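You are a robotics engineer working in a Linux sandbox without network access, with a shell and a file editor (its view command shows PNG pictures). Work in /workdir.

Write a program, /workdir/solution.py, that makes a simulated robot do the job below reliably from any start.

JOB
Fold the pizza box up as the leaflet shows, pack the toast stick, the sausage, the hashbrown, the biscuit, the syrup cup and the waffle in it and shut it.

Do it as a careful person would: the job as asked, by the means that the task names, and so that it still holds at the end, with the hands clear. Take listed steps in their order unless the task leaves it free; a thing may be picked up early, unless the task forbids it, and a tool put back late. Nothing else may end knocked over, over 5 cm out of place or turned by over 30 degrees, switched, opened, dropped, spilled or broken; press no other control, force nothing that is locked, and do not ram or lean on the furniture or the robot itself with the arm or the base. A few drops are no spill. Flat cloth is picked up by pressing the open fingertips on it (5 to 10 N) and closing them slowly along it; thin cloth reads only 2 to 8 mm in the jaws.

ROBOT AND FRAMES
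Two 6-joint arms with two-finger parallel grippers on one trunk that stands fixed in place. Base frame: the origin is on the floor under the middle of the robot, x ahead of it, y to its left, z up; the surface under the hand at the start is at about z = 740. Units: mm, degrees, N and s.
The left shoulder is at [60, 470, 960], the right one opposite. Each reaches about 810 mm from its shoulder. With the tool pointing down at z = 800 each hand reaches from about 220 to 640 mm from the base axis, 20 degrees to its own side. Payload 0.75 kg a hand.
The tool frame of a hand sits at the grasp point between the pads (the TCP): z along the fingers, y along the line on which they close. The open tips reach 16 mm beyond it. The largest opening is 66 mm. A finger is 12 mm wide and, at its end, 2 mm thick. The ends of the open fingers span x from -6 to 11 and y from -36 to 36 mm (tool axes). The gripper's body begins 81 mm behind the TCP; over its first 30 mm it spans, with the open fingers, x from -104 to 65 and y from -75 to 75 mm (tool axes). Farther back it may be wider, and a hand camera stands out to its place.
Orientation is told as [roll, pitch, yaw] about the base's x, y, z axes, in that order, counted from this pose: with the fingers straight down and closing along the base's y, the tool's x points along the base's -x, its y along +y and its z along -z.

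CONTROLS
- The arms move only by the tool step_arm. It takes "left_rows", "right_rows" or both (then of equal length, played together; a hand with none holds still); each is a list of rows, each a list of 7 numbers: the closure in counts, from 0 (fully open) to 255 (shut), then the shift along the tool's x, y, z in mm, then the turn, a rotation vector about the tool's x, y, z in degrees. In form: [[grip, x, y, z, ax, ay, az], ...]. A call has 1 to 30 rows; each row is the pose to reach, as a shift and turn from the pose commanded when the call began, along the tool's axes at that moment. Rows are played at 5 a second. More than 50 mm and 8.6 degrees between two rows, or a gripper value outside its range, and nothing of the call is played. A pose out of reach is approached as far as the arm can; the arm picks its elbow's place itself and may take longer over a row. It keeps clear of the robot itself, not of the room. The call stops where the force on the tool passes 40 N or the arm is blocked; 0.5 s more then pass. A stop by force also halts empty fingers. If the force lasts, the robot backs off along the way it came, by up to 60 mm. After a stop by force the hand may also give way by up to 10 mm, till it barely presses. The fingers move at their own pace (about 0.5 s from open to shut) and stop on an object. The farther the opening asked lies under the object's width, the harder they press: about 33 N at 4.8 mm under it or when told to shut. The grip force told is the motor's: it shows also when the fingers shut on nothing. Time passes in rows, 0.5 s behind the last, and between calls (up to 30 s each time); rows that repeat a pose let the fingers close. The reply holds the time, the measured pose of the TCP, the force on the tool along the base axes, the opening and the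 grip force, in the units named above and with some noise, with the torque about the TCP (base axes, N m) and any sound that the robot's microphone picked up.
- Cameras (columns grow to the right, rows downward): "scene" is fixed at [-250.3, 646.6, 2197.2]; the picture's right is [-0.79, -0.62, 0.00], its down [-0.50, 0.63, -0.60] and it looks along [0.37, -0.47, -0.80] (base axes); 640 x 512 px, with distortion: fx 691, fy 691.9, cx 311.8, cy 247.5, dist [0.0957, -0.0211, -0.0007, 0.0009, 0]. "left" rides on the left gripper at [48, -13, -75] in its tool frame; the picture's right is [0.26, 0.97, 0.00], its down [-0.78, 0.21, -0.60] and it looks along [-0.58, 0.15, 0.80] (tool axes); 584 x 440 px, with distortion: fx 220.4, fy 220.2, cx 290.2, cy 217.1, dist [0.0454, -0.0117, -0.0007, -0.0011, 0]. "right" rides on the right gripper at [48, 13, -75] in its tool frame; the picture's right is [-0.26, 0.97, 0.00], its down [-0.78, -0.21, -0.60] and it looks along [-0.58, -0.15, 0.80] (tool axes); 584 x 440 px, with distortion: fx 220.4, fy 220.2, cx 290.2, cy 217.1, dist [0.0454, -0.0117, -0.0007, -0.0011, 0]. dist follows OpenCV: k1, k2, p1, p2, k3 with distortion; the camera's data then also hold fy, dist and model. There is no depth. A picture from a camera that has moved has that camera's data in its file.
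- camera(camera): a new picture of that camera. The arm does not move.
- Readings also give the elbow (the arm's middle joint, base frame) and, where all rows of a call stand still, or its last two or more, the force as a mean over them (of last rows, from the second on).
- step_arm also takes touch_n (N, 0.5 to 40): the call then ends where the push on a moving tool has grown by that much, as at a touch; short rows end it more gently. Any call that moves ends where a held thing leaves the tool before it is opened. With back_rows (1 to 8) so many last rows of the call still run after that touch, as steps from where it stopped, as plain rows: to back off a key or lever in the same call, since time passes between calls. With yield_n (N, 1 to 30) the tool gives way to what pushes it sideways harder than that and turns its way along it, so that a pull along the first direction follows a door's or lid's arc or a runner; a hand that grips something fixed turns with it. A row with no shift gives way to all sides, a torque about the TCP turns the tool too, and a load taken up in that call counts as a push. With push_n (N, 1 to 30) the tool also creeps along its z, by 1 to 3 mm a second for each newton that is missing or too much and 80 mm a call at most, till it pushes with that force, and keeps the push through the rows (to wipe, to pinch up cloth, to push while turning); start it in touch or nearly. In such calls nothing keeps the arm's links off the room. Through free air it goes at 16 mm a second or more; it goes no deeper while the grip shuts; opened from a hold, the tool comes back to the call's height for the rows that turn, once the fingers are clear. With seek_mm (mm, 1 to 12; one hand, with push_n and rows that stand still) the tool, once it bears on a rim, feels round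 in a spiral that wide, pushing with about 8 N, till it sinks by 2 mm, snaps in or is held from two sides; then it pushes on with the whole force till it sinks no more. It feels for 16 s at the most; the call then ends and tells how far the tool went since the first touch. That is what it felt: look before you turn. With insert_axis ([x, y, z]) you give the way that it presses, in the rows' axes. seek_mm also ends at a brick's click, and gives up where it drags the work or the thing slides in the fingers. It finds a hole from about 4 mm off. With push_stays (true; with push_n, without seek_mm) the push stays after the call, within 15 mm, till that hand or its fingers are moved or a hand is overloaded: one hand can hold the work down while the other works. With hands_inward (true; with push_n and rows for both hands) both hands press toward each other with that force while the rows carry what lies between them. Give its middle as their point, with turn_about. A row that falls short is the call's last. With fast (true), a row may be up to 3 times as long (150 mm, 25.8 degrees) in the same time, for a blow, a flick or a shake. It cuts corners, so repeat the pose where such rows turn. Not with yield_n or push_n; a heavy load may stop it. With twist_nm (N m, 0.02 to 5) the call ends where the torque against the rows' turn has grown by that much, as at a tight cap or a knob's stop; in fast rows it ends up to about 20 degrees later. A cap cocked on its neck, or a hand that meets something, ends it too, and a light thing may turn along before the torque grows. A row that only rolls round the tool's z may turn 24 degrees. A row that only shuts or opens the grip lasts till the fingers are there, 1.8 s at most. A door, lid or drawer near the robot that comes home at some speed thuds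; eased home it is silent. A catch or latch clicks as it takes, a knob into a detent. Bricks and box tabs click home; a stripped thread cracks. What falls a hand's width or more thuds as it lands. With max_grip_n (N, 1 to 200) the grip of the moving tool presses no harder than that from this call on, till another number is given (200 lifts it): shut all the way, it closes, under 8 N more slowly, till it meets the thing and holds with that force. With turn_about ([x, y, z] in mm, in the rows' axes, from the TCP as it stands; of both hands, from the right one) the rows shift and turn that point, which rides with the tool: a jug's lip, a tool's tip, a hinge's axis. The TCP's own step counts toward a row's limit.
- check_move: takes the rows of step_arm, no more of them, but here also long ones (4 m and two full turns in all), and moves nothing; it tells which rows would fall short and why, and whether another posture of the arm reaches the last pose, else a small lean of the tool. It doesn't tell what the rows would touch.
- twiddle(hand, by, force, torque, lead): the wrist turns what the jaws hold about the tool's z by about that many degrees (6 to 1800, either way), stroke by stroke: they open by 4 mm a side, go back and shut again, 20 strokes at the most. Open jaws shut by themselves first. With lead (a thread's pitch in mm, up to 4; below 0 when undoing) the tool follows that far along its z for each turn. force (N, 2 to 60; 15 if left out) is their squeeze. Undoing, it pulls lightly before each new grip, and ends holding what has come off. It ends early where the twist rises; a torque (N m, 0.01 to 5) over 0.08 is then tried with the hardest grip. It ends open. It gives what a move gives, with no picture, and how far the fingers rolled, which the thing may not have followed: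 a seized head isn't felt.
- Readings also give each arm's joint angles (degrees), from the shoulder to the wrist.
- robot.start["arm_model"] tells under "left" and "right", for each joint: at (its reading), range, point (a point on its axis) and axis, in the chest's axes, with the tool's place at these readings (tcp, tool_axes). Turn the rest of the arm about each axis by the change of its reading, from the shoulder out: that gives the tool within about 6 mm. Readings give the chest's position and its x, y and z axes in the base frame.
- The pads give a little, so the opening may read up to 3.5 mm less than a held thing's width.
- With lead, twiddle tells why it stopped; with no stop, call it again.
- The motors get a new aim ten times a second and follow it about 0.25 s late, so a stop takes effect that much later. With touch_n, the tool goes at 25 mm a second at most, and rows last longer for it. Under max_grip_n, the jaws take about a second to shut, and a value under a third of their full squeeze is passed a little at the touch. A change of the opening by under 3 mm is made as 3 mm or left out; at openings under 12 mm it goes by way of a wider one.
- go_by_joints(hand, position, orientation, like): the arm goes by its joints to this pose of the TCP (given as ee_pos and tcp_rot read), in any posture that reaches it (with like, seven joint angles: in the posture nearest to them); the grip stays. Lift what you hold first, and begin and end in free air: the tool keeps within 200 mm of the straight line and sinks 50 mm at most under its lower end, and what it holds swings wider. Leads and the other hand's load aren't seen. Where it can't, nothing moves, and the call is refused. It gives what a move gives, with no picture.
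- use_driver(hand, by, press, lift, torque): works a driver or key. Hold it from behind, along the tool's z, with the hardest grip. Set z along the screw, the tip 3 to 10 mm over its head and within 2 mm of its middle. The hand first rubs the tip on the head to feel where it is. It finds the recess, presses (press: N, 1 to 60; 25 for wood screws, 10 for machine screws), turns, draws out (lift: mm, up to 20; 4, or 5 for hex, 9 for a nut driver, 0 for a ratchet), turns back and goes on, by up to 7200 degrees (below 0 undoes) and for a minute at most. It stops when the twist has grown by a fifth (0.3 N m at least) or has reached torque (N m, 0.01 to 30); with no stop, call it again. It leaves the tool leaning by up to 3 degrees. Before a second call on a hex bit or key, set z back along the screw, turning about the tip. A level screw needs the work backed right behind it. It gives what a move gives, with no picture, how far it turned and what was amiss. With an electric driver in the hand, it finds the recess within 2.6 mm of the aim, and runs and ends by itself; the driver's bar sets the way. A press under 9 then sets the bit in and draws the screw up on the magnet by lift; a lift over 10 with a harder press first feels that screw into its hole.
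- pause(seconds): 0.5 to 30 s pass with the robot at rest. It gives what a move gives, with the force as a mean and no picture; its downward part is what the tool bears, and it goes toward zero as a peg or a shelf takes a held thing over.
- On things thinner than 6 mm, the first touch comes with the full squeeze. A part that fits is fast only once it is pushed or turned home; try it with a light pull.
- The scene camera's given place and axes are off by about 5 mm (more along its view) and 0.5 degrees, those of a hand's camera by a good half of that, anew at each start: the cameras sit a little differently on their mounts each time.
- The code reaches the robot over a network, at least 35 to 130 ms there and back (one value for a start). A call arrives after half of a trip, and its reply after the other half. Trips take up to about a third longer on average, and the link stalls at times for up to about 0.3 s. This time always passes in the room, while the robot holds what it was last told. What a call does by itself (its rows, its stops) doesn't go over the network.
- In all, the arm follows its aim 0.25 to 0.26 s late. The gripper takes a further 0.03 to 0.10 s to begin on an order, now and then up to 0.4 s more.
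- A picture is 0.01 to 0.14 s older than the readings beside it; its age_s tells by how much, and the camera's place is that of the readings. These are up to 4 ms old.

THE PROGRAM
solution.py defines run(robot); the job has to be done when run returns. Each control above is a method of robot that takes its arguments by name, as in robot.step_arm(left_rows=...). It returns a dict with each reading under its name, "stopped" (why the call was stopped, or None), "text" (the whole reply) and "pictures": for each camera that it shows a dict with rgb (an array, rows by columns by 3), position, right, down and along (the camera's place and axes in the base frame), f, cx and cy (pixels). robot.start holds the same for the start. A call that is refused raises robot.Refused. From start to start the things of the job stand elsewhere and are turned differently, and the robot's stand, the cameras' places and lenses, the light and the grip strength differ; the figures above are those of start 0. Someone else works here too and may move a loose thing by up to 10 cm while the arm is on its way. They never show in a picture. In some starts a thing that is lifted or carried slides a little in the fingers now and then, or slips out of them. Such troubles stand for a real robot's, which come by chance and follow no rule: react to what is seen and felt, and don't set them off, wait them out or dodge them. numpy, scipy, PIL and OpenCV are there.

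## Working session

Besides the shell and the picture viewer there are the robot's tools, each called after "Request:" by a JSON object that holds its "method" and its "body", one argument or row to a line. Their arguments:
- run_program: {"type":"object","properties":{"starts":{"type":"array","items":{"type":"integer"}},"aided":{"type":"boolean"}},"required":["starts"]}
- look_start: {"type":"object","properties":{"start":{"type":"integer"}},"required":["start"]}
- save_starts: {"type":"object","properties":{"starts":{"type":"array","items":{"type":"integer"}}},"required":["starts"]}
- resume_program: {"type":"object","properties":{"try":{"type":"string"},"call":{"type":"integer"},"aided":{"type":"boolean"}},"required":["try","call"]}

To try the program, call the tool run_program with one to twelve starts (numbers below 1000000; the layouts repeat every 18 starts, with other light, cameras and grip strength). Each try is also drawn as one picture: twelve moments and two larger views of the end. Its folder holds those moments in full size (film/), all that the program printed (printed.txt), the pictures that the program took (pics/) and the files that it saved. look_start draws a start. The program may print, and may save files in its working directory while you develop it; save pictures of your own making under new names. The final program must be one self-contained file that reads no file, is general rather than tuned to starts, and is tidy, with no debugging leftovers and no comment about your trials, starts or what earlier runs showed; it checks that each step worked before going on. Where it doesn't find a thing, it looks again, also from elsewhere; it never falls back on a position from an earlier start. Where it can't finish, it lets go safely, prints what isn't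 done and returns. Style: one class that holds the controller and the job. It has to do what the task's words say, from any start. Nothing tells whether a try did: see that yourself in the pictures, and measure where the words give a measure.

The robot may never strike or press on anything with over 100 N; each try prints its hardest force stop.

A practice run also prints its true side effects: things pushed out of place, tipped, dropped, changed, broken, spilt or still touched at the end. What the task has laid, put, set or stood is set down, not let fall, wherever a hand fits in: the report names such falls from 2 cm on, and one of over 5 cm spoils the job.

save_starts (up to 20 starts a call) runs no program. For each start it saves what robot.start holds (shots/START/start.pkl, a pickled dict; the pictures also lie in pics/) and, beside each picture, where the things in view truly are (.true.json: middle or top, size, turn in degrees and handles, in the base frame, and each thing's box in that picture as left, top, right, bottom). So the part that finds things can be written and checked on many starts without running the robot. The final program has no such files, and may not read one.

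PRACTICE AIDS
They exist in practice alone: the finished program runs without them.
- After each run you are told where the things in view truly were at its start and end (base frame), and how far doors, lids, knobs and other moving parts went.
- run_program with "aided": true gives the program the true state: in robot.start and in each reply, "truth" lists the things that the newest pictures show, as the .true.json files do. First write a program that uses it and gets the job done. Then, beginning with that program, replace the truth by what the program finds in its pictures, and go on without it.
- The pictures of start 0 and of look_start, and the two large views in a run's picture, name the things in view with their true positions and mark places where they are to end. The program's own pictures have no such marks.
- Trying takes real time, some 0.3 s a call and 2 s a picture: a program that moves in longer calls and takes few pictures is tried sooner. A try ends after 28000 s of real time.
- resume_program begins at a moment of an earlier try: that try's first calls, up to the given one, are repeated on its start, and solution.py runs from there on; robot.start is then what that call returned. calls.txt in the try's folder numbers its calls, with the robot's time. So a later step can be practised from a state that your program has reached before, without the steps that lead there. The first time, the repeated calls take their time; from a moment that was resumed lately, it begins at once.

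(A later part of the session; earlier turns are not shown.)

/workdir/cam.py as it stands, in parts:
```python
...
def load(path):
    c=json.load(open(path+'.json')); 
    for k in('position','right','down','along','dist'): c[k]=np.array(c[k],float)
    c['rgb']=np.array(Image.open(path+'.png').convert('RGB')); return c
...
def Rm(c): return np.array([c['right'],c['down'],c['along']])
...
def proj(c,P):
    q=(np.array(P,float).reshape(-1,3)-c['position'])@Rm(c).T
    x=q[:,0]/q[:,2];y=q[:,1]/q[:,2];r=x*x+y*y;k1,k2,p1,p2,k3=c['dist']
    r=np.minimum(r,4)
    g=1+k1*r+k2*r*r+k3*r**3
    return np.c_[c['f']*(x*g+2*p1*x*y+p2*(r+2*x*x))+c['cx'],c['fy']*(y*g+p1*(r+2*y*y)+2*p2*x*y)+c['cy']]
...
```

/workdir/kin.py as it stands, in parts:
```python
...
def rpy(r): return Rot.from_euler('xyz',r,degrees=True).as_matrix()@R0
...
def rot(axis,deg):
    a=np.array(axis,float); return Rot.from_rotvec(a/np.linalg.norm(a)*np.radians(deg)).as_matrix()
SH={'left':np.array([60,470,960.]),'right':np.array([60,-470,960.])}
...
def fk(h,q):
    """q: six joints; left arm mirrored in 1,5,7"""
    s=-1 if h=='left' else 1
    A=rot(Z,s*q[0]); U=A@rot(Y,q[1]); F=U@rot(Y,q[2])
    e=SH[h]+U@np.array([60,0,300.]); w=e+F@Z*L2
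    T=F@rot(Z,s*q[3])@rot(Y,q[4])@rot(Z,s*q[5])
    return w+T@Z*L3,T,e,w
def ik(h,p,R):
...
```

```bash
cd /workdir; ls runs runs/005_start1; cat runs/005_start1/printed.txt
```

```text
runs:
002_start0
003_start1
004_start1
005_start1
005_start16

runs/005_start1:
cal.pkl
calls.txt
film
film.png
pics
printed.txt
solution.py
move left [ 250.  380. 1000.] [0. 0. 0.] -> [252.9, 379.8, 1001.5] [0.1, -0.2, -0.1] None []
move right [ 250. -600. 1000.] [0. 0. 0.] -> [245.4, -595.8, 991.9] [2.0, 0.3, 0.1] None []
move right [ 366. -179.  836.] [-28.   9.  20.] -> [364.7, -178.0, 838.9] [-27.4, 8.7, 20.0] None []
move right [351.  -2. 802.] [ -3. -31. -29.] -> [351.3, -2.1, 806.6] [-2.6, -30.7, -29.3] None []
move right [ 446. -175.  865.] [  7.  10. -67.] -> [447.4, -176.2, 860.3] [6.5, 10.7, -66.9] None []
move right [388. -55. 877.] [ 19.   4. -60.] -> [385.5, -55.4, 879.8] [18.7, 5.0, -60.5] None []
move right [ 372. -252.  903.] [  8.  12. -47.] -> [373.5, -250.7, 899.4] [8.4, 12.9, -47.0] None []
move right [ 390. -231.  836.] [20.  7. 27.] -> [388.3, -229.7, 838.7] [21.2, 7.1, 27.0] None []
move right [ 402. -156.  880.] [ 16.  11. 104.] -> [401.8, -154.7, 881.1] [16.5, 10.8, 103.9] None []
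move right [ 425. -271.  853.] [  8.   5. 105.] -> [424.9, -268.7, 846.1] [8.4, 4.7, 104.6] None []
move right [ 286. -207.  873.] [-18.  24.  98.] -> [284.1, -205.1, 871.1] [-17.4, 23.7, 98.7] None []
move right [ 366. -233.  880.] [ 6. 16. 68.] -> [364.3, -233.4, 882.0] [6.4, 15.3, 68.6] None []
move right [ 447. -209.  801.] [ 2. -0. 65.] -> [444.8, -208.2, 803.2] [2.2, -0.4, 64.9] None []
move right [ 275. -320.  801.] [ 9. -1. 58.] -> [274.5, -316.4, 797.5] [9.5, -0.8, 58.7] None []
move right [ 271. -228.  835.] [-2. 17. -7.] -> [269.9, -227.8, 836.1] [-1.3, 17.1, -6.5] None []
move right [ 293. -261.  843.] [-10.  17. -13.] -> [289.6, -259.9, 842.7] [-8.3, 17.1, -12.1] None []
move right [ 348. -278.  842.] [-13.  -4. -57.] -> [345.7, -276.2, 843.9] [-12.9, -3.3, -56.4] None []
move right [ 365. -251.  811.] [-25. -22. -76.] -> [364.4, -249.8, 813.5] [-25.0, -21.3, -76.1] None []
move right [ 367. -282.  812.] [ 19.   8. -33.] -> [366.2, -279.5, 809.4] [19.4, 9.4, -32.8] None []
move right [ 279. -164.  835.] [  2. -26.   6.] -> [277.2, -164.0, 837.0] [3.5, -26.3, 5.2] None []
move right [339.   5. 807.] [-12. -29.  13.] -> [342.1, 2.4, 810.7] [-11.1, -29.0, 12.4] None []
move right [ 329. -108.  806.] [ 11. -27. -14.] -> [329.6, -107.8, 803.5] [10.1, -26.6, -13.7] None []
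move right [ 317. -257.  821.] [  3. -14. -26.] -> [317.2, -252.7, 820.3] [3.0, -14.0, -25.4] None []
move right [ 302. -154.  810.] [  3.  -3. -63.] -> [301.6, -154.3, 813.9] [4.1, -2.5, -62.3] None []
move right [ 417. -192.  822.] [25. 16. -5.] -> [415.3, -191.3, 823.8] [25.7, 15.5, -5.5] None []
move right [432.  -1. 884.] [ 13.  23. -37.] -> [428.9, 0.6, 887.7] [13.1, 23.1, -37.0] None []
move right [ 340. -310.  825.] [-11.  -5. -57.] -> [339.1, -306.8, 819.4] [-11.6, -4.4, -56.9] None []
move right [ 388. -329.  895.] [17. 20. 22.] -> [386.1, -326.9, 894.4] [17.4, 20.1, 22.5] None []
move right [ 350. -350. 1000.] [0. 0. 0.] -> [349.7, -348.7, 998.1] [1.1, 0.7, 0.0] None []
move right [ 250. -600. 1000.] [0. 0. 0.] -> [248.6, -596.5, 994.2] [1.6, 0.0, 0.0] None []
move left [400.  12. 830.] [ 11. -19. -64.] -> [401.5, 18.1, 827.3] [11.9, -17.8, -64.4] None []
move left [484.  62. 823.] [ 19. -20. -91.] -> [488.9, 64.5, 824.6] [20.0, -20.0, -90.4] None []
move left [261. -66. 809.] [  1. -32. -18.] -> [263.4, -63.3, 805.0] [2.6, -31.8, -19.4] None []
move left [439. 109. 856.] [ 14.  -9. -84.] -> [439.0, 111.7, 841.7] [13.0, -6.8, -84.3] None []
move left [383.  54. 830.] [ 19. -18. -90.] -> [386.7, 57.9, 818.9] [18.8, -16.5, -89.9] None []
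move left [487. 139. 825.] [-30. -26. -62.] -> [488.3, 144.0, 824.9] [-28.8, -25.6, -62.6] None []
move left [441.  70. 865.] [-23.  -6. -69.] -> [440.5, 72.3, 862.0] [-22.7, -5.7, -69.2] None []
move left [436.  39. 812.] [ 21.   6. -84.] -> [437.4, 40.9, 807.6] [20.6, 6.9, -84.1] None []
move left [303. -47. 840.] [ -8. -21.  -5.] -> [304.1, -42.3, 823.1] [-6.2, -21.0, -5.4] None []
move left [364.  28. 858.] [  3.  -1. -71.] -> [363.6, 29.6, 855.4] [3.3, -0.1, -70.3] None []
move left [425.  78. 835.] [-11.  12. -73.] -> [426.6, 80.9, 830.4] [-10.1, 12.3, -72.8] None []
move left [450.  10. 819.] [ 22. -22. -32.] -> [449.6, 11.9, 815.6] [22.8, -21.7, -32.0] None []
move left [455.  90. 828.] [-21.  23. -10.] -> [457.6, 93.1, 826.4] [-20.0, 23.2, -8.8] None []
move left [440. -61. 805.] [-12. -17. -16.] -> [439.3, -59.3, 798.3] [-10.5, -16.9, -16.1] None []
move left [ 350.  350. 1000.] [0. 0. 0.] -> [353.5, 344.9, 999.7] [0.2, -0.2, 0.2] None []
move left [ 250.  380. 1000.] [0. 0. 0.] -> [252.4, 380.6, 1001.5] [0.0, -0.7, 0.3] None []
```

```bash
cd /workdir; cat > v/t1.py <<'EOF'
import sys; sys.path.insert(0,'/workdir')
from cam import *; from kin import *
import pickle
st,log=pickle.load(open('runs/005_start1/cal.pkl','rb'))
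half=[(0,211.5),(36,211.5),(37.5,214),(68.5,214),(70,211.5),(92,211.5),(92,161.4),(96.5,154.6),(99,157),(139,157),(148,138),(148,98),(149.7,98),(149.7,-98),(148,-98),(148,-138),(139,-157),(99,-157),(91.5,-158),(104,-164),(120,-180),(136,-208),(136,-323),(91.5,-340),(91.5,-346),(87,-346),(75,-391),(0,-391)]
out=np.array(half+[(-x,y) for x,y in half[::-1]])
o=np.array([410,-128,743]);Rb=rot(Z,153-180)
W=Image.new('RGB',(584*3,440*2))
for j,i in enumerate([1,3,5,8,9,28]):
    h,rd,pc,_=log[i]; c=pc['pictures'][h]
    im=c['rgb'].copy()
    P=np.concatenate([np.linspace(a,b,10) for a,b in zip(out[:-1],out[1:])])
    P=np.c_[P,np.zeros(len(P))]@Rb.T+o
    for u in proj(c,P): 
        if abs(u).max()<1000: cv2.circle(im,tuple(u.round().astype(int)),1,(255,0,0),-1)
    W.paste(Image.fromarray(im),((j%3)*584,(j//3)*440))
W.save('v/a.png')
EOF
python3 v/t1.py
```

```text
(no output)
```

View /workdir/v/a.png

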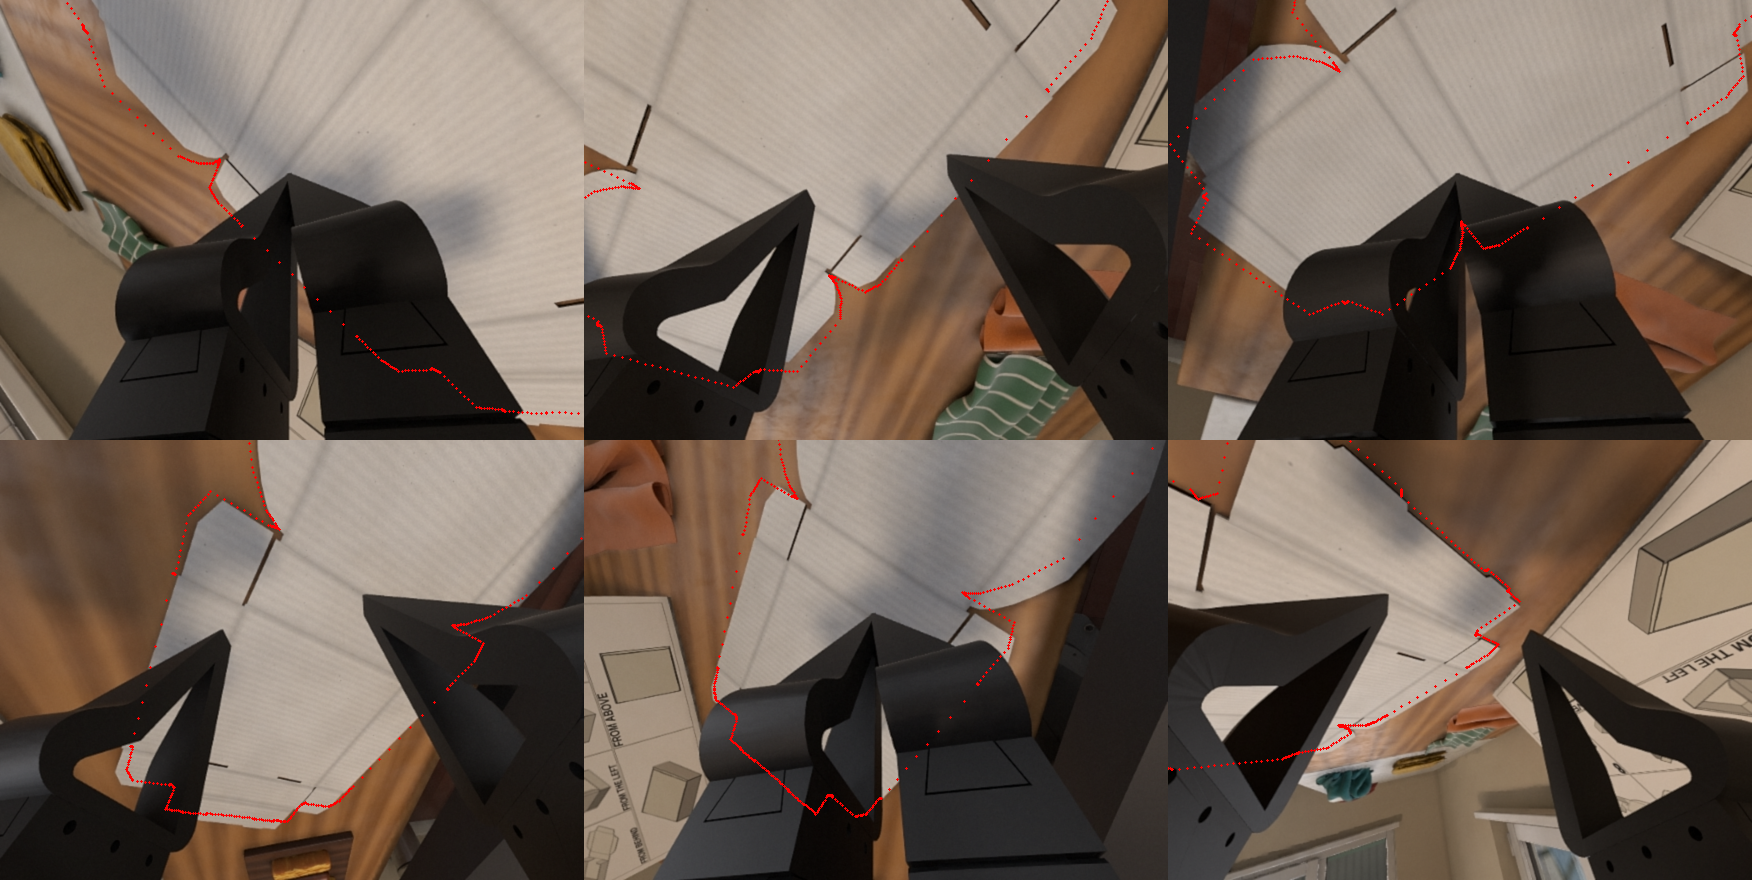

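```bash
cd /workdir; cat > fit0.py <<'EOF'
import numpy as np, cv2
from scipy.spatial.transform import Rotation as Rot
from scipy.ndimage import map_coordinates
half=[(0,211.5),(36,211.5),(37.5,214),(68.5,214),(70,211.5),(92,211.5),(92,161.4),(96.5,154.6),(96.5,101.5),(99.5,101.5),(99.5,157),(139,157),(148,138),(148,98),(149.7,98),(149.7,-98),(148,-98),(148,-138),(139,-157),(99.5,-157),(99.5,-101.5),(96.5,-101.5),(96.5,-155),(91.5,-155),(91.5,-160),(104,-166),(120,-182),(136,-208),(136,-323),(91.5,-340),(91.5,-346),(87,-346),(75,-391),(0,-391)]
def polys(half=half):
    out=half+[(-x,y) for x,y in half[::-1]]
    sl=[(35,97),(35,92),(71,92),(71,97),(35,97)]
    return [out,sl,[(-x,y) for x,y in sl[::-1]]]
def samples(pl,step=4):
    P=[];T=[];I=[];k=0
    for p in pl:
        for a,b in zip(p[:-1],p[1:]):
            a=np.array(a,float);b=np.array(b,float);L=np.linalg.norm(b-a);k+=1
            if L<8: continue
            n=max(1,int((L-4)/step))
            for s in np.linspace(2.5,L-2.5,n+1):
                P.append(a+(b-a)*s/L);T.append((b-a)/L);I.append(k)
    P=np.c_[P,np.zeros(len(P))];T=np.c_[T,np.zeros(len(T))]
    N=np.c_[-T[:,1],T[:,0],T[:,2]]   # outward
    return P,T,N,np.array(I)
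def pix(c,q):
    z=np.maximum(q[...,2],1e-3)
    x=q[...,0]/z;y=q[...,1]/z;r=np.minimum(x*x+y*y,4);k1,k2,p1,p2,k3=c['dist']
    g=1+k1*r+k2*r*r+k3*r**3
    return np.stack([c['f']*(x*g+2*p1*x*y+p2*(r+2*x*x))+c['cx'],c['fy']*(y*g+p1*(r+2*y*y)+2*p2*x*y)+c['cy']],-1)
def fitpose(c,Rc,pc,P,T,N,ranges=(28,20,12,8,4,3,3),prior=(15,np.radians(4))):
    """Rc columns = camera axes in box frame; pc position"""
    rgb=cv2.GaussianBlur(c['rgb'].astype(np.float32),(0,0),0.7)
    B=rgb[...,2]; S=np.log((rgb[...,0]+8)/(rgb[...,2]+8)); H,W=B.shape
    R0,p0=Rc.copy(),pc.copy()
    for rg in ranges:
        q=(P-pc)@Rc; u=pix(c,q)
        t=pix(c,(P+T-pc)@Rc)-u; t/=np.linalg.norm(t,axis=1)[:,None]+1e-9
        n=np.c_[-t[:,1],t[:,0]]; no=pix(c,(P+N-pc)@Rc)-u; sc=(n*no).sum(1); n*=np.sign(sc)[:,None]
        v=(q[:,2]>20)&(u[:,0]>4)&(u[:,0]<W-5)&(u[:,1]>4)&(u[:,1]<H-5)&(np.hypot(q[:,0],q[:,1])<1.9*q[:,2])
        idx=np.where(v)[0]
        s=np.arange(-rg-4,rg+4.01,.5)
        xy=u[idx,None]+s[None,:,None]*n[idx,None]
        b=map_coordinates(B,[xy[...,1],xy[...,0]],order=1,mode='nearest'); sa=map_coordinates(S,[xy[...,1],xy[...,0]],order=1,mode='nearest')
        g=(b[:,6:-10]-b[:,10:-6])
        good=(sa[:,2:-14]<.35)&(b[:,2:-14]>65)&(np.maximum(sa[:,13:-3],sa[:,16:])>.42)
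        gg=g*good*(1-.3*(s[8:-8]/rg)**2)
        k=gg[:,1:-1].argmax(1)+1; a=np.arange(len(idx))
        okk=(gg[a,k]>15)&(g[a,k]>=g[a,k-1])&(g[a,k]>=g[a,k+1])
        den=g[a,k-1]-2*g[a,k]+g[a,k+1]
        d=s[8:-8][k]+.25*(g[a,k-1]-g[a,k+1])/np.where(den<-1e-6,den,-1)
        idx=idx[okk]; tgt=u[idx]+d[okk,None]*n[idx]; nn=n[idx]
        for it in range(6):
            f=lambda x:((pix(c,(P[idx]-pc-x[:3])@(Rot.from_rotvec(x[3:]).as_matrix()@Rc))-tgt)*nn).sum(1)
            r=f(np.zeros(6)); e=np.array([.01]*3+[1e-5]*3)
            J=np.stack([(f(np.eye(6)[j]*e[j])-r)/e[j] for j in range(6)],1)
            sg=max(.4,rg/4/(1+it*.5)); w=1/(1+(r/sg)**2)**2/sg**2*.2
            Pr=np.diag([1/prior[0]**2]*3+[1/prior[1]**2]*3); x0=np.r_[pc-p0,Rot.from_matrix(Rc@R0.T).as_rotvec()]
            A=J.T@(J*w[:,None])+Pr
            x=-np.linalg.solve(A,J.T@(w*r)+Pr@x0)
            pc=pc+x[:3];Rc=Rot.from_rotvec(x[3:]).as_matrix()@Rc
    r=((pix(c,(P[idx]-pc)@Rc)-tgt)*nn).sum(1)
    return Rc,pc,idx,-r/np.abs(sc[idx]),r,np.linalg.inv(A)
EOF
cat > v/t2.py <<'EOF'
import sys; sys.path.insert(0,'/workdir')
from cam import *; from kin import *; from fit0 import *
import pickle
res=[]; acc=np.zeros((1300,700,3));cnt=np.zeros((1300,700))
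P,T,N,I=samples(polys())
for s in (1,16):
  st,log=pickle.load(open(f'runs/005_start{s}/cal.pkl','rb'))
  t=[t for t in st['truth'] if t['name']=='pizza box'][0]
  o=np.array(t['centre']);o[2]=743; Rb=rot(Z,t['yaw']-180)
  for i in range(1,len(log)):
    h,rd,pc_,_=log[i]; c=pc_['pictures'][h]
    R0_=Rb.T@Rm(c).T; p0=(c['position']-o)@Rb
    Rc,pc,idx,dm,r,cov=fitpose(c,R0_,p0,P,T,N)
    good=(np.abs(r)<1).sum(); sd=np.sqrt(np.diag(cov))
    res.append((s,i,h,Rc,pc,idx,dm,r,cov))
    if s==1: print(s,i,h,len(idx),good,(Rb@(pc-p0)).round(1),(Rb@Rot.from_matrix(Rc@R0_.T).as_rotvec(degrees=True)).round(1),sd[:3].round(1))
    if good>60 and sd[:3].max()<1:
        j,k=np.meshgrid(np.arange(700),np.arange(1300)); Q=np.stack([(j-350)/2,(450-k)/2,0*j],-1)
        q=(Q-pc)@Rc; uv=pix(c,q).astype(np.float32)
        im=cv2.remap(c['rgb'],uv[...,0],uv[...,1],cv2.INTER_CUBIC).astype(float)
        fing=cv2.dilate((cv2.blur(c['rgb'].max(2),(9,9))<65).astype(np.uint8),np.ones((15,15)))
        m=cv2.remap(1-fing,uv[...,0],uv[...,1],cv2.INTER_NEAREST)*(q[...,2]>20)*(np.hypot(q[...,0],q[...,1])<1.7*q[...,2])
        w=m*(pc[2]/np.linalg.norm(q,axis=-1)**2*200)**6
        acc+=im*w[...,None];cnt+=w
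pickle.dump(res,open('v/res.pkl','wb'))
im=(acc/np.maximum(cnt,1e-12)[...,None]).astype(np.uint8)
Image.fromarray(im).save('v/mosaic.png')
im=cv2.resize(im,None,fx=1.5,fy=1.5,interpolation=cv2.INTER_CUBIC)
for p in polys():
    cv2.polylines(im,[(np.array([((350.5+2*x)*1.5-.5,(450.5-2*y)*1.5-.5) for x,y in p])*16).astype(np.int32)],False,(255,0,0),1,cv2.LINE_AA,4)
Image.fromarray(im).rotate(90,expand=True).save('v/a.png')
EOF
python3 v/t2.py
```

```text
1 1 right 73 68 [-2.2  1.2  0.1] [-2.6 -0.1  2.1] [2.7 1.2 1.4]
1 2 right 121 117 [-2.8 -4.  -2.1] [-2.8 -0.   2.2] [0.2 0.5 0.9]
1 3 right 144 138 [-6.   2.2  0.5] [-1.7 -0.4  3.1] [1.2 0.8 0.3]
1 4 right 229 212 [-4.9 -1.  -2.5] [-2.3 -0.7  2.8] [0.7 0.6 0.5]
1 5 right 153 144 [-5.8 -2.8  0.6] [-0.8 -0.2  3.3] [1.4 0.7 0.2]
1 6 right 163 158 [-0.9 -6.7  2.5] [-0.5  0.1  3.3] [0.6 0.6 0.2]
1 7 right 202 194 [ 5.1 -2.7  4. ] [-1.2  0.7  2.8] [0.8 0.7 0.3]
1 8 right 198 193 [ 4.7 -4.2  3.8] [-1.1  0.7  3. ] [0.4 0.5 0.5]
1 9 right 130 123 [-0.4 -2.4  0.8] [-3.2 -1.2  2.7] [2.9 0.5 2.1]
1 10 right 193 178 [ 3.5 -5.2  4.2] [-1.2  0.8  2.9] [0.7 0.5 0.3]
1 11 right 134 132 [ 2.2 -6.1  4.7] [-1.6  0.6  3.1] [0.4 2.8 0.6]
1 12 right 198 191 [ 3.3 -6.9  4. ] [-0.8  0.6  3.5] [0.6 0.7 0.3]
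1 13 right 161 135 [-1.6 -6.3  2. ] [-0.6  0.3  3.5] [0.5 0.5 0.3]
1 14 right 153 149 [-1.7 -5.5  2.7] [-0.5  0.6  3.3] [0.6 0.5 0.5]
1 15 right 61 61 [-3.5 -0.6  1.2] [-1.1  0.7  3.2] [2.5 3.5 1.7]
1 16 right 39 35 [ 3.9 -5.7 -1.6] [-0.7  1.9  0.2] [3.2 2.6 1. ]
1 17 right 54 53 [1.2 3.4 1.3] [-1.2  0.8  2.6] [ 6.2 10.8  7.4]
1 18 right 196 192 [-0.2 -9.2 -0.3] [-2.6 -0.8  2.7] [0.2 1.  0.6]
1 19 right 141 135 [-0.7 -6.6 -1.7] [-3.1 -0.6  2.3] [0.2 0.8 0.9]
1 20 right 101 98 [ 1.2 -3.9 -3.1] [-3.  -0.9  2.3] [0.3 1.1 1.1]
1 21 right 45 44 [ 3.1 -1.7 -0.8] [-2.6  0.6  2.2] [ 8.7 11.5  3.9]
1 22 right 139 128 [-3.6 -3.6  0.5] [-1.5 -0.1  3.5] [0.4 0.8 0.5]
1 23 right 119 102 [-2.7 -1.2  1.2] [-0.7 -0.5  3.3] [1.3 0.7 0.4]
1 24 right 175 166 [-5.4 -1.9 -0.6] [-1.3 -1.   3. ] [2.  0.7 0.7]
1 25 right 33 33 [-2.8  1.7  4.5] [-0.6  1.   2.6] [ 1.4 13.9  5.1]
1 26 right 245 221 [ 2.8 -3.8  3.2] [0.2 0.9 2.9] [0.7 0.5 0.3]
1 27 left 92 85 [-0.5  4.   2.1] [ 1.1  1.  -0.6] [0.4 0.5 0.5]
1 28 left 138 136 [-0.9  3.1  1. ] [ 0.9  0.6 -0.5] [0.9 0.6 0.8]
1 29 left 161 154 [1.  3.2 2.1] [ 1.6  0.7 -0.2] [0.7 2.2 1.2]
1 30 left 167 163 [-2.1  4.1  2.5] [ 0.8  1.  -0.7] [0.7 0.5 0.8]
1 31 left 169 161 [-1.1  4.5  1.5] [ 1.   0.6 -0.4] [0.3 0.2 0.6]
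1 32 left 227 216 [-1.8  3.2  2.8] [-0.9  0.1 -1.2] [0.5 0.4 0.7]
1 33 left 181 173 [-0.7  3.5  3.8] [-0.6  0.9 -1.5] [0.9 0.4 0.7]
1 34 left 147 143 [-1.7  3.9  3. ] [ 1.   1.2 -0.5] [0.5 0.3 0.4]
1 35 left 116 101 [0.3 4.3 0.7] [ 1.1  0.8 -0.6] [0.2 1.7 0.8]
1 36 left 220 204 [-1.4  3.1  2.8] [ 0.6  1.1 -1. ] [0.3 0.4 0.5]
1 37 left 164 157 [-4.1  3.3  2.1] [-0.3  0.8 -1. ] [1.  0.5 0.7]
1 38 left 97 95 [-2.4  4.5  1.8] [ 1.1  1.3 -0.5] [2.5 0.5 0.5]
1 39 left 111 105 [-2.   3.   5.8] [-0.9  0.8 -1.4] [0.9 0.6 0.7]
1 40 left 92 86 [-0.1  3.6  2.3] [ 0.7  1.1 -1.3] [2.9 0.3 0.5]
```

View /workdir/v/a.png

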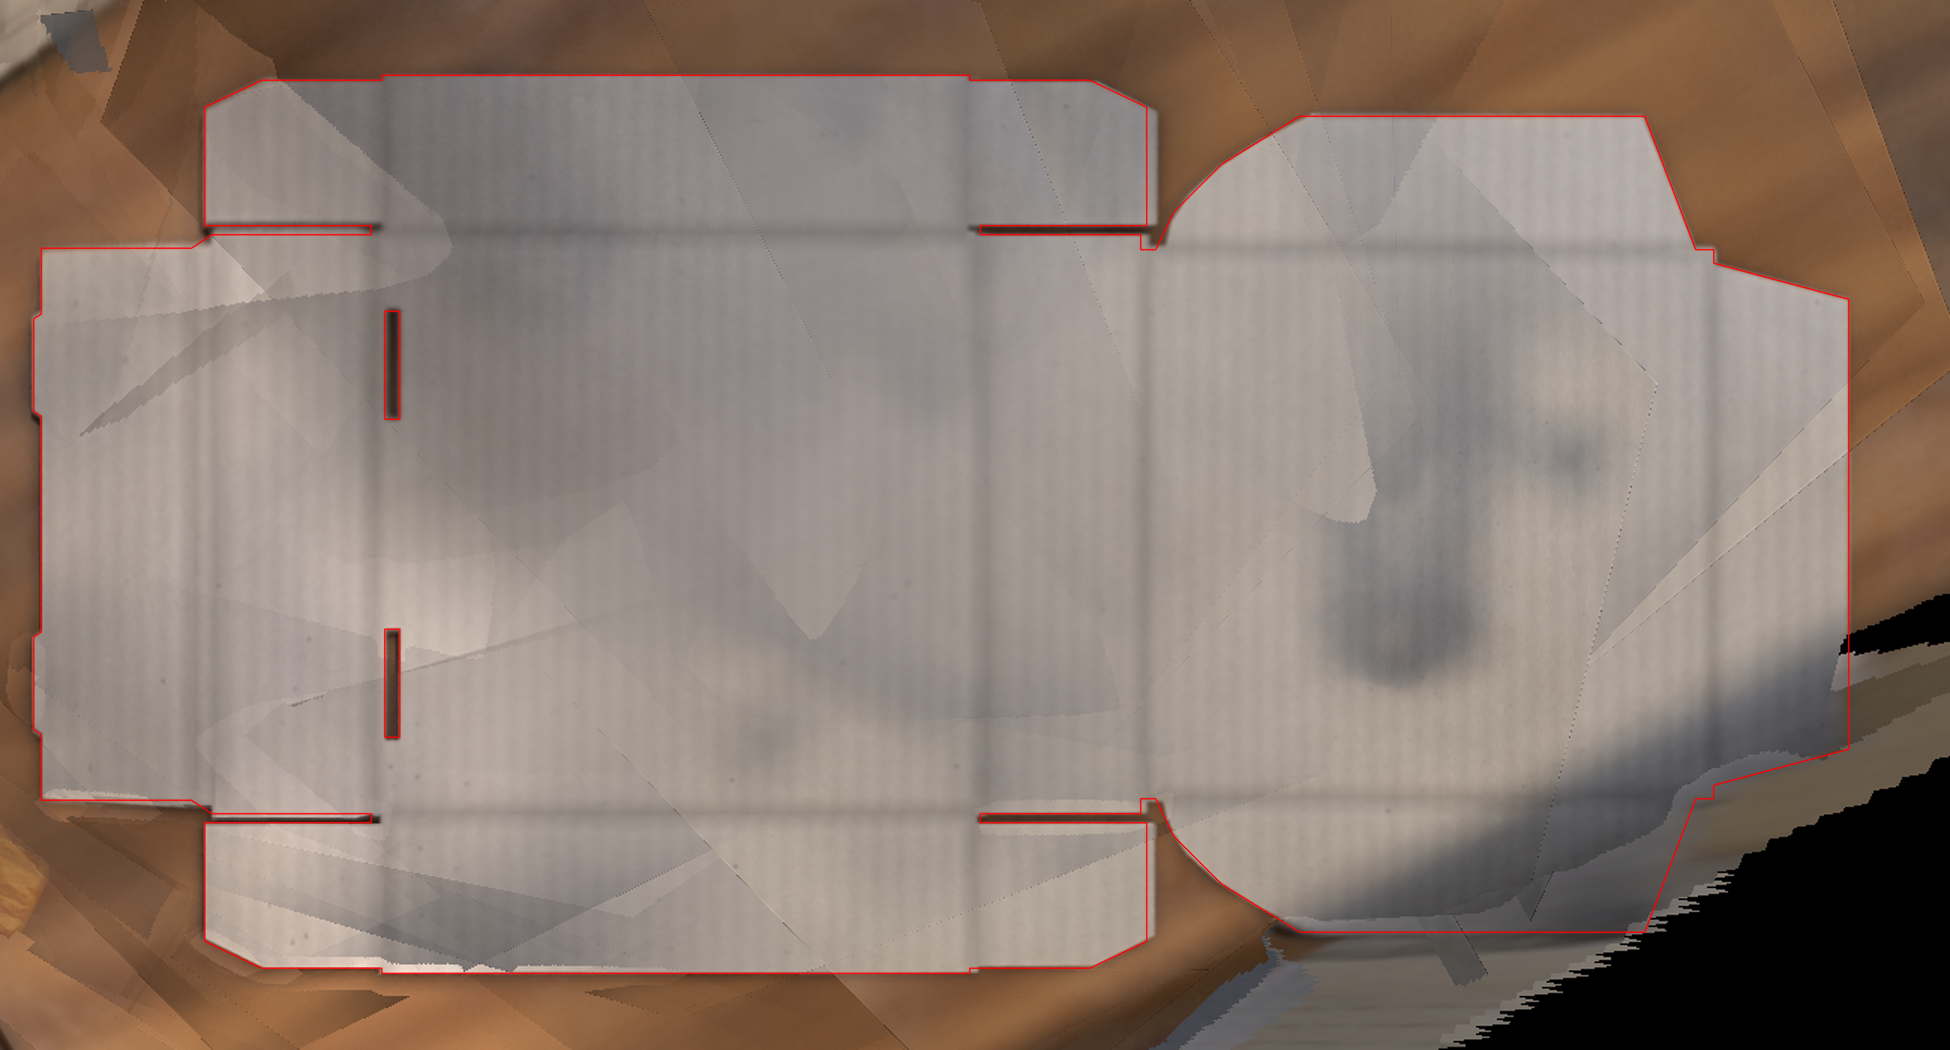

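```bash
cd /workdir; python3 - <<'EOF'
import re
s=open('fit0.py').read()
s=re.sub(r'half=\[.*\]\n',"half=[(0,211.5),(36,211.5),(37.5,214),(68.5,214),(70,211.5),(92,211.5),(92,161.4),(97.8,154.6),(97.8,99),(99.8,99),(99.8,157),(139,157),(148,138),(148,98),(149.7,98),(149.7,-98),(148,-98),(148,-140),(138,-160.3),(99.5,-160.3),(99.5,-99),(96.5,-99),(96.5,-157),(93,-157),(93,-162),(104,-166),(120,-182),(136,-208),(136,-323),(93,-340),(93,-346),(87,-346),(75,-391),(0,-391)]\n",s,1)
open('fit0.py','w').write(s)
EOF
python3 v/t2.py >/dev/null; cat > v/t3.py <<'EOF'
import sys; sys.path.insert(0,'/workdir')
from cam import *; from kin import *; from fit0 import *
import pickle
from scipy.optimize import least_squares
res=pickle.load(open('v/res.pkl','rb'))
P,T,N,I=samples(polys())
import collections
a=collections.defaultdict(list)
for s,i,h,Rc,pc,idx,dm,r,cov in res:
    for j,d,rr in zip(idx,dm,r):
        if abs(rr)<3: a[I[j]].append(d)
for k in sorted(a):
    m=P[I==k].mean(0)
    if m[0]>0: print(k,m[:2].round(),len(a[k]),np.round(np.median(a[k]),2),end=' | ')
print()
def torque(h,q):
    p,Tm,e,w=fk(h,q); s=-1 if h=='left' else 1
    A=rot(Z,s*q[0]); F=A@rot(Y,q[1]+q[2]); G=F@rot(Z,s*q[3])
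    hand=w+Tm[:,2]*90+Tm[:,0]*-12
    ms=[((SH[h]+e)/2,.8),((e+w)/2,.9),(hand,.9)]
    def tq(o,ax,k): return sum(np.cross(c-o,[0,0,-m*9.81e-3])@ax for c,m in ms[k:])
    return np.array([0,tq(SH[h],A[:,1],0),tq(e,A[:,1],1),tq(w,s*F[:,2],2),tq(w,G[:,1],2),tq(w,s*Tm[:,2],2)])
for s in (1,16):
  st,log=pickle.load(open(f'runs/005_start{s}/cal.pkl','rb'))
  t=[t for t in st['truth'] if t['name']=='pizza box'][0]
  for hh in('right','left'):
    D=[]
    for s_,i,h,Rc,pc,idx,dm,r,cov in res:
        if s_!=s or h!=hh or len(idx)<80: continue
        rd=log[i][1]; c=log[i][2]['pictures'][h]
        pt,Rt=np.array(rd[h+'_ee_pos']),rpy(rd[h+'_tcp_rot']); q=ik(h,pt,Rt)
        D.append((q,Rt.T@Rm(c).T,(c['position']-pt)@Rt,Rc,pc,np.linalg.cholesky(np.linalg.inv(cov)).T,torque(h,q)))
    for mode in ('off','off+flex','off+flex+lash'):
      def f(x,raw=False):
        out=[];o=np.array([t['centre'][0]+x[0],t['centre'][1]+x[1],743]);Rb=rot(Z,t['yaw']-180+x[2])
        for q,Rm_,pm,Rc,pc,L,tau in D:
            qq=q+x[3:9]+(x[15:21]*tau if 'flex' in mode else 0)+(x[21:27]*np.tanh(tau/.05) if 'lash' in mode else 0)
            p,Tm,_,_=fk(hh,qq); Rk=Rb.T@Tm@Rot.from_rotvec(x[12:15],degrees=True).as_matrix()@Rm_; pk=(p+Tm@(pm+x[9:12])-o)@Rb
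            e=np.r_[pk-pc,Rot.from_matrix(Rk@Rc.T).as_rotvec()]
            if raw:
                tip=Rm_.T@(np.array([0,0,16])-pm)
                out.append(np.r_[(pk+Rk@tip)-(pc+Rc@tip),np.degrees(e[3:])])
            else: out.append(L@e)
        if raw: return np.array(out)
        return np.r_[np.concatenate(out),x[:3]/.4,x[3:9]/3,x[9:12]/2,x[12:15]/.4,x[15:]/2]
      r=least_squares(f,np.zeros(27),loss='soft_l1')
      print(s,hh,mode,len(D),'rms',np.sqrt((f(r.x,True)**2).mean(0)).round(2)); 
      np.set_printoptions(linewidth=200,suppress=True)
      print('    box',r.x[:3].round(1),'q',r.x[3:9].round(2),'cam',r.x[9:15].round(1),'flex',r.x[15:21].round(2),'lash',r.x[21:].round(2))
EOF
python3 v/t3.py
```

```text
1 [ 18. 212.] 304 -0.07 | 3 [ 53. 214.] 218 0.38 | 5 [ 81. 212.] 158 -0.02 | 6 [ 92. 186.] 353 0.47 | 7 [ 95. 158.] 48 -0.38 | 8 [ 98. 127.] 5 0.09 | 10 [100. 128.] 2 -0.57 | 11 [119. 157.] 328 0.05 | 12 [144. 148.] 201 -0.54 | 13 [148. 118.] 431 -0.07 | 15 [150.   0.] 2015 0.03 | 17 [ 148. -119.] 299 -0.18 | 18 [ 143. -150.] 139 -0.17 | 19 [ 119. -160.] 209 -0.03 | 20 [ 100. -130.] 47 -0.14 | 22 [  96. -128.] 52 0.07 | 25 [  98. -164.] 22 -0.28 | 26 [ 112. -174.] 104 0.36 | 27 [ 128. -195.] 151 -0.1 | 28 [ 136. -266.] 396 0.08 | 29 [ 115. -332.] 50 0.03 | 32 [  81. -368.] 59 0.05 | 33 [  38. -391.] 122 0.06 | 69 [53. 92.] 47 -0.03 | 71 [53. 97.] 41 0.93 | 
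1 right off 20 rms [1.32 0.85 1.06 0.25 0.42 0.13]
    box [-3.1 -0.6 -0.5] q [-0.08  0.07  0.25 -0.76  1.05 -2.36] cam [ 3.2 -0.4 -3.   0.  -0.1  0.1] flex [0. 0. 0. 0. 0. 0.] lash [0. 0. 0. 0. 0. 0.]
1 right off+flex 20 rms [1.34 0.89 1.1  0.24 0.42 0.12]
    box [-3.1 -0.6 -0.5] q [-0.08  0.1   0.23 -0.76  1.07 -2.43] cam [ 3.2 -0.3 -3.4  0.1 -0.   0.1] flex [-0.    0.01 -0.01 -0.19 -0.17  2.78] lash [0. 0. 0. 0. 0. 0.]
1 right off+flex+lash 20 rms [1.26 0.98 1.09 0.2  0.43 0.14]
    box [-1.7 -0.6 -0.5] q [-0.17  0.08  0.02 -0.8   1.12 -2.52] cam [ 2.9 -0.3 -3.   0.1  0.1  0. ] flex [-0.    0.01 -0.01  0.23  0.5   0.08] lash [ 0.    0.03  0.01 -0.11 -0.08  0.29]
1 left off 14 rms [0.3  0.4  0.64 0.12 0.2  0.13]
    box [-0.2  0.6 -0.3] q [-0.28 -0.14  0.04  0.77  1.   -1.86] cam [ 1.3 -0.3 -1.5  0.1  0.2  0. ] flex [0. 0. 0. 0. 0. 0.] lash [0. 0. 0. 0. 0. 0.]
1 left off+flex 14 rms [0.32 0.35 0.63 0.1  0.2  0.11]
    box [-0.2  1.3 -0.3] q [-0.33 -0.73  0.27  0.79  0.9  -1.92] cam [ 1.1 -0.1 -0.5  0.1  0.2  0. ] flex [-0.    0.03  0.03  0.3   0.11 -0.17] lash [0. 0. 0. 0. 0. 0.]
1 left off+flex+lash 14 rms [0.39 0.4  0.63 0.1  0.19 0.1 ]
    box [-0.2  1.9 -0.3] q [-0.37 -0.57  0.12  0.82  0.82 -1.97] cam [ 1.  -0.1 -0.2  0.1  0.2  0. ] flex [0.   0.02 0.13 0.23 0.28 0.57] lash [-0.   -0.25  0.05  0.06 -0.07 -0.02]
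16 right off 19 rms [0.69 0.79 0.76 0.17 0.2  0.16]
    box [-0.3 -0.2 -0.6] q [-1.02 -0.09 -0.07  1.34  1.72 -3.08] cam [ 0.7  0.8  1.6 -0.2 -0.1 -0.1] flex [0. 0. 0. 0. 0. 0.] lash [0. 0. 0. 0. 0. 0.]
16 right off+flex 19 rms [0.7  0.78 0.74 0.17 0.21 0.16]
    box [-0.5 -0.3 -0.6] q [-1.02 -0.19 -0.07  1.33  1.72 -3.05] cam [ 0.7  0.8  1.9 -0.2 -0.1 -0.1] flex [ 0.    0.    0.02  0.12  0.1  -0.22] lash [0. 0. 0. 0. 0. 0.]
16 right off+flex+lash 19 rms [0.7  0.78 0.73 0.17 0.21 0.15]
    box [-0.5 -0.3 -0.6] q [-1.02 -0.12 -0.06  1.34  1.71 -3.04] cam [ 0.7  0.8  1.8 -0.2 -0.1 -0.1] flex [0.   0.   0.03 0.07 0.17 0.11] lash [ 0.   -0.05 -0.03  0.01 -0.01 -0.04]
16 left off 13 rms [0.9  0.56 1.01 0.53 0.37 0.15]
    box [-0.  0. -0.] q [-0.98 -0.47  0.58  2.98 -0.52 -0.4 ] cam [-3.2  3.1  5.3  0.2  0.1 -0. ] flex [0. 0. 0. 0. 0. 0.] lash [0. 0. 0. 0. 0. 0.]
16 left off+flex 13 rms [0.92 0.53 1.02 0.53 0.35 0.15]
    box [-0.1  0.1  0. ] q [-0.99 -0.83  1.24  3.   -0.49 -0.41] cam [-3.3  2.9  5.8  0.1  0.  -0. ] flex [ 0.    0.03 -0.14  0.16 -0.01  0.52] lash [0. 0. 0. 0. 0. 0.]
16 left off+flex+lash 13 rms [0.9  0.55 1.01 0.54 0.35 0.15]
    box [-0.1  0.1  0. ] q [-1.   -0.56  0.91  3.   -0.47 -0.42] cam [-3.3  2.9  5.6  0.1  0.  -0. ] flex [-0.    0.03 -0.16 -0.03 -0.06 -0.57] lash [-0.   -0.25  0.39  0.06  0.01  0.06]<stdin>:3: DeprecationWarning: 'count' is passed as positional argument
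```

```bash
cd /workdir; python3 - <<'EOF'
import pickle
st,log=pickle.load(open('runs/005_start1/cal.pkl','rb'))
for i in (0,1,2,3,4):
    rd=log[i][1]; print([k for k in rd if 'left' not in k and 'right' not in k], len(rd.get('truth',[])), len(log[i][2]['truth']))
print([t for t in log[3][2]['truth'] if 'lid' in t['name']])
print(log[1][1]['right_width'],log[2][1]['right_width'],log[1][1]['right_gripper_force'])
from PIL import Image
import numpy as np
W=Image.new('RGB',(1752,1320))
a=log[3][2]['pictures']['right']['rgb']; b=log[1][2]['pictures']['right']['rgb']
g=lambda a:Image.fromarray((255*(a/255.)**.5).astype(np.uint8))
W.paste(g(a).crop((0,120,584,440)).resize((1168,640),Image.BICUBIC),(0,0))
W.paste(g(b).crop((0,120,584,440)).resize((1168,640),Image.BICUBIC),(0,640))
W.paste(g(a).crop((180,160,253,240)).resize((584,640),Image.BICUBIC),(1168,0))
W.paste(g(a).crop((340,135,413,215)).resize((584,640),Image.BICUBIC),(1168,640))
W.save('v/a.png')
EOF
```

```text
['stopped', 'text', 'time_s', 'chest position', 'chest axes', 'truth', 'pictures'] 16 16
['stopped', 'text', 'time_s', 'chest position', 'chest axes', 'truth', 'pictures'] 16 16
['stopped', 'text', 'time_s', 'chest position', 'chest axes', 'truth', 'pictures'] 16 16
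['stopped', 'text', 'time_s', 'chest position', 'chest axes', 'truth', 'pictures'] 16 16
['stopped', 'text', 'time_s', 'chest position', 'chest axes', 'truth', 'pictures'] 16 16
[]
0.0 66.0 25.3
```

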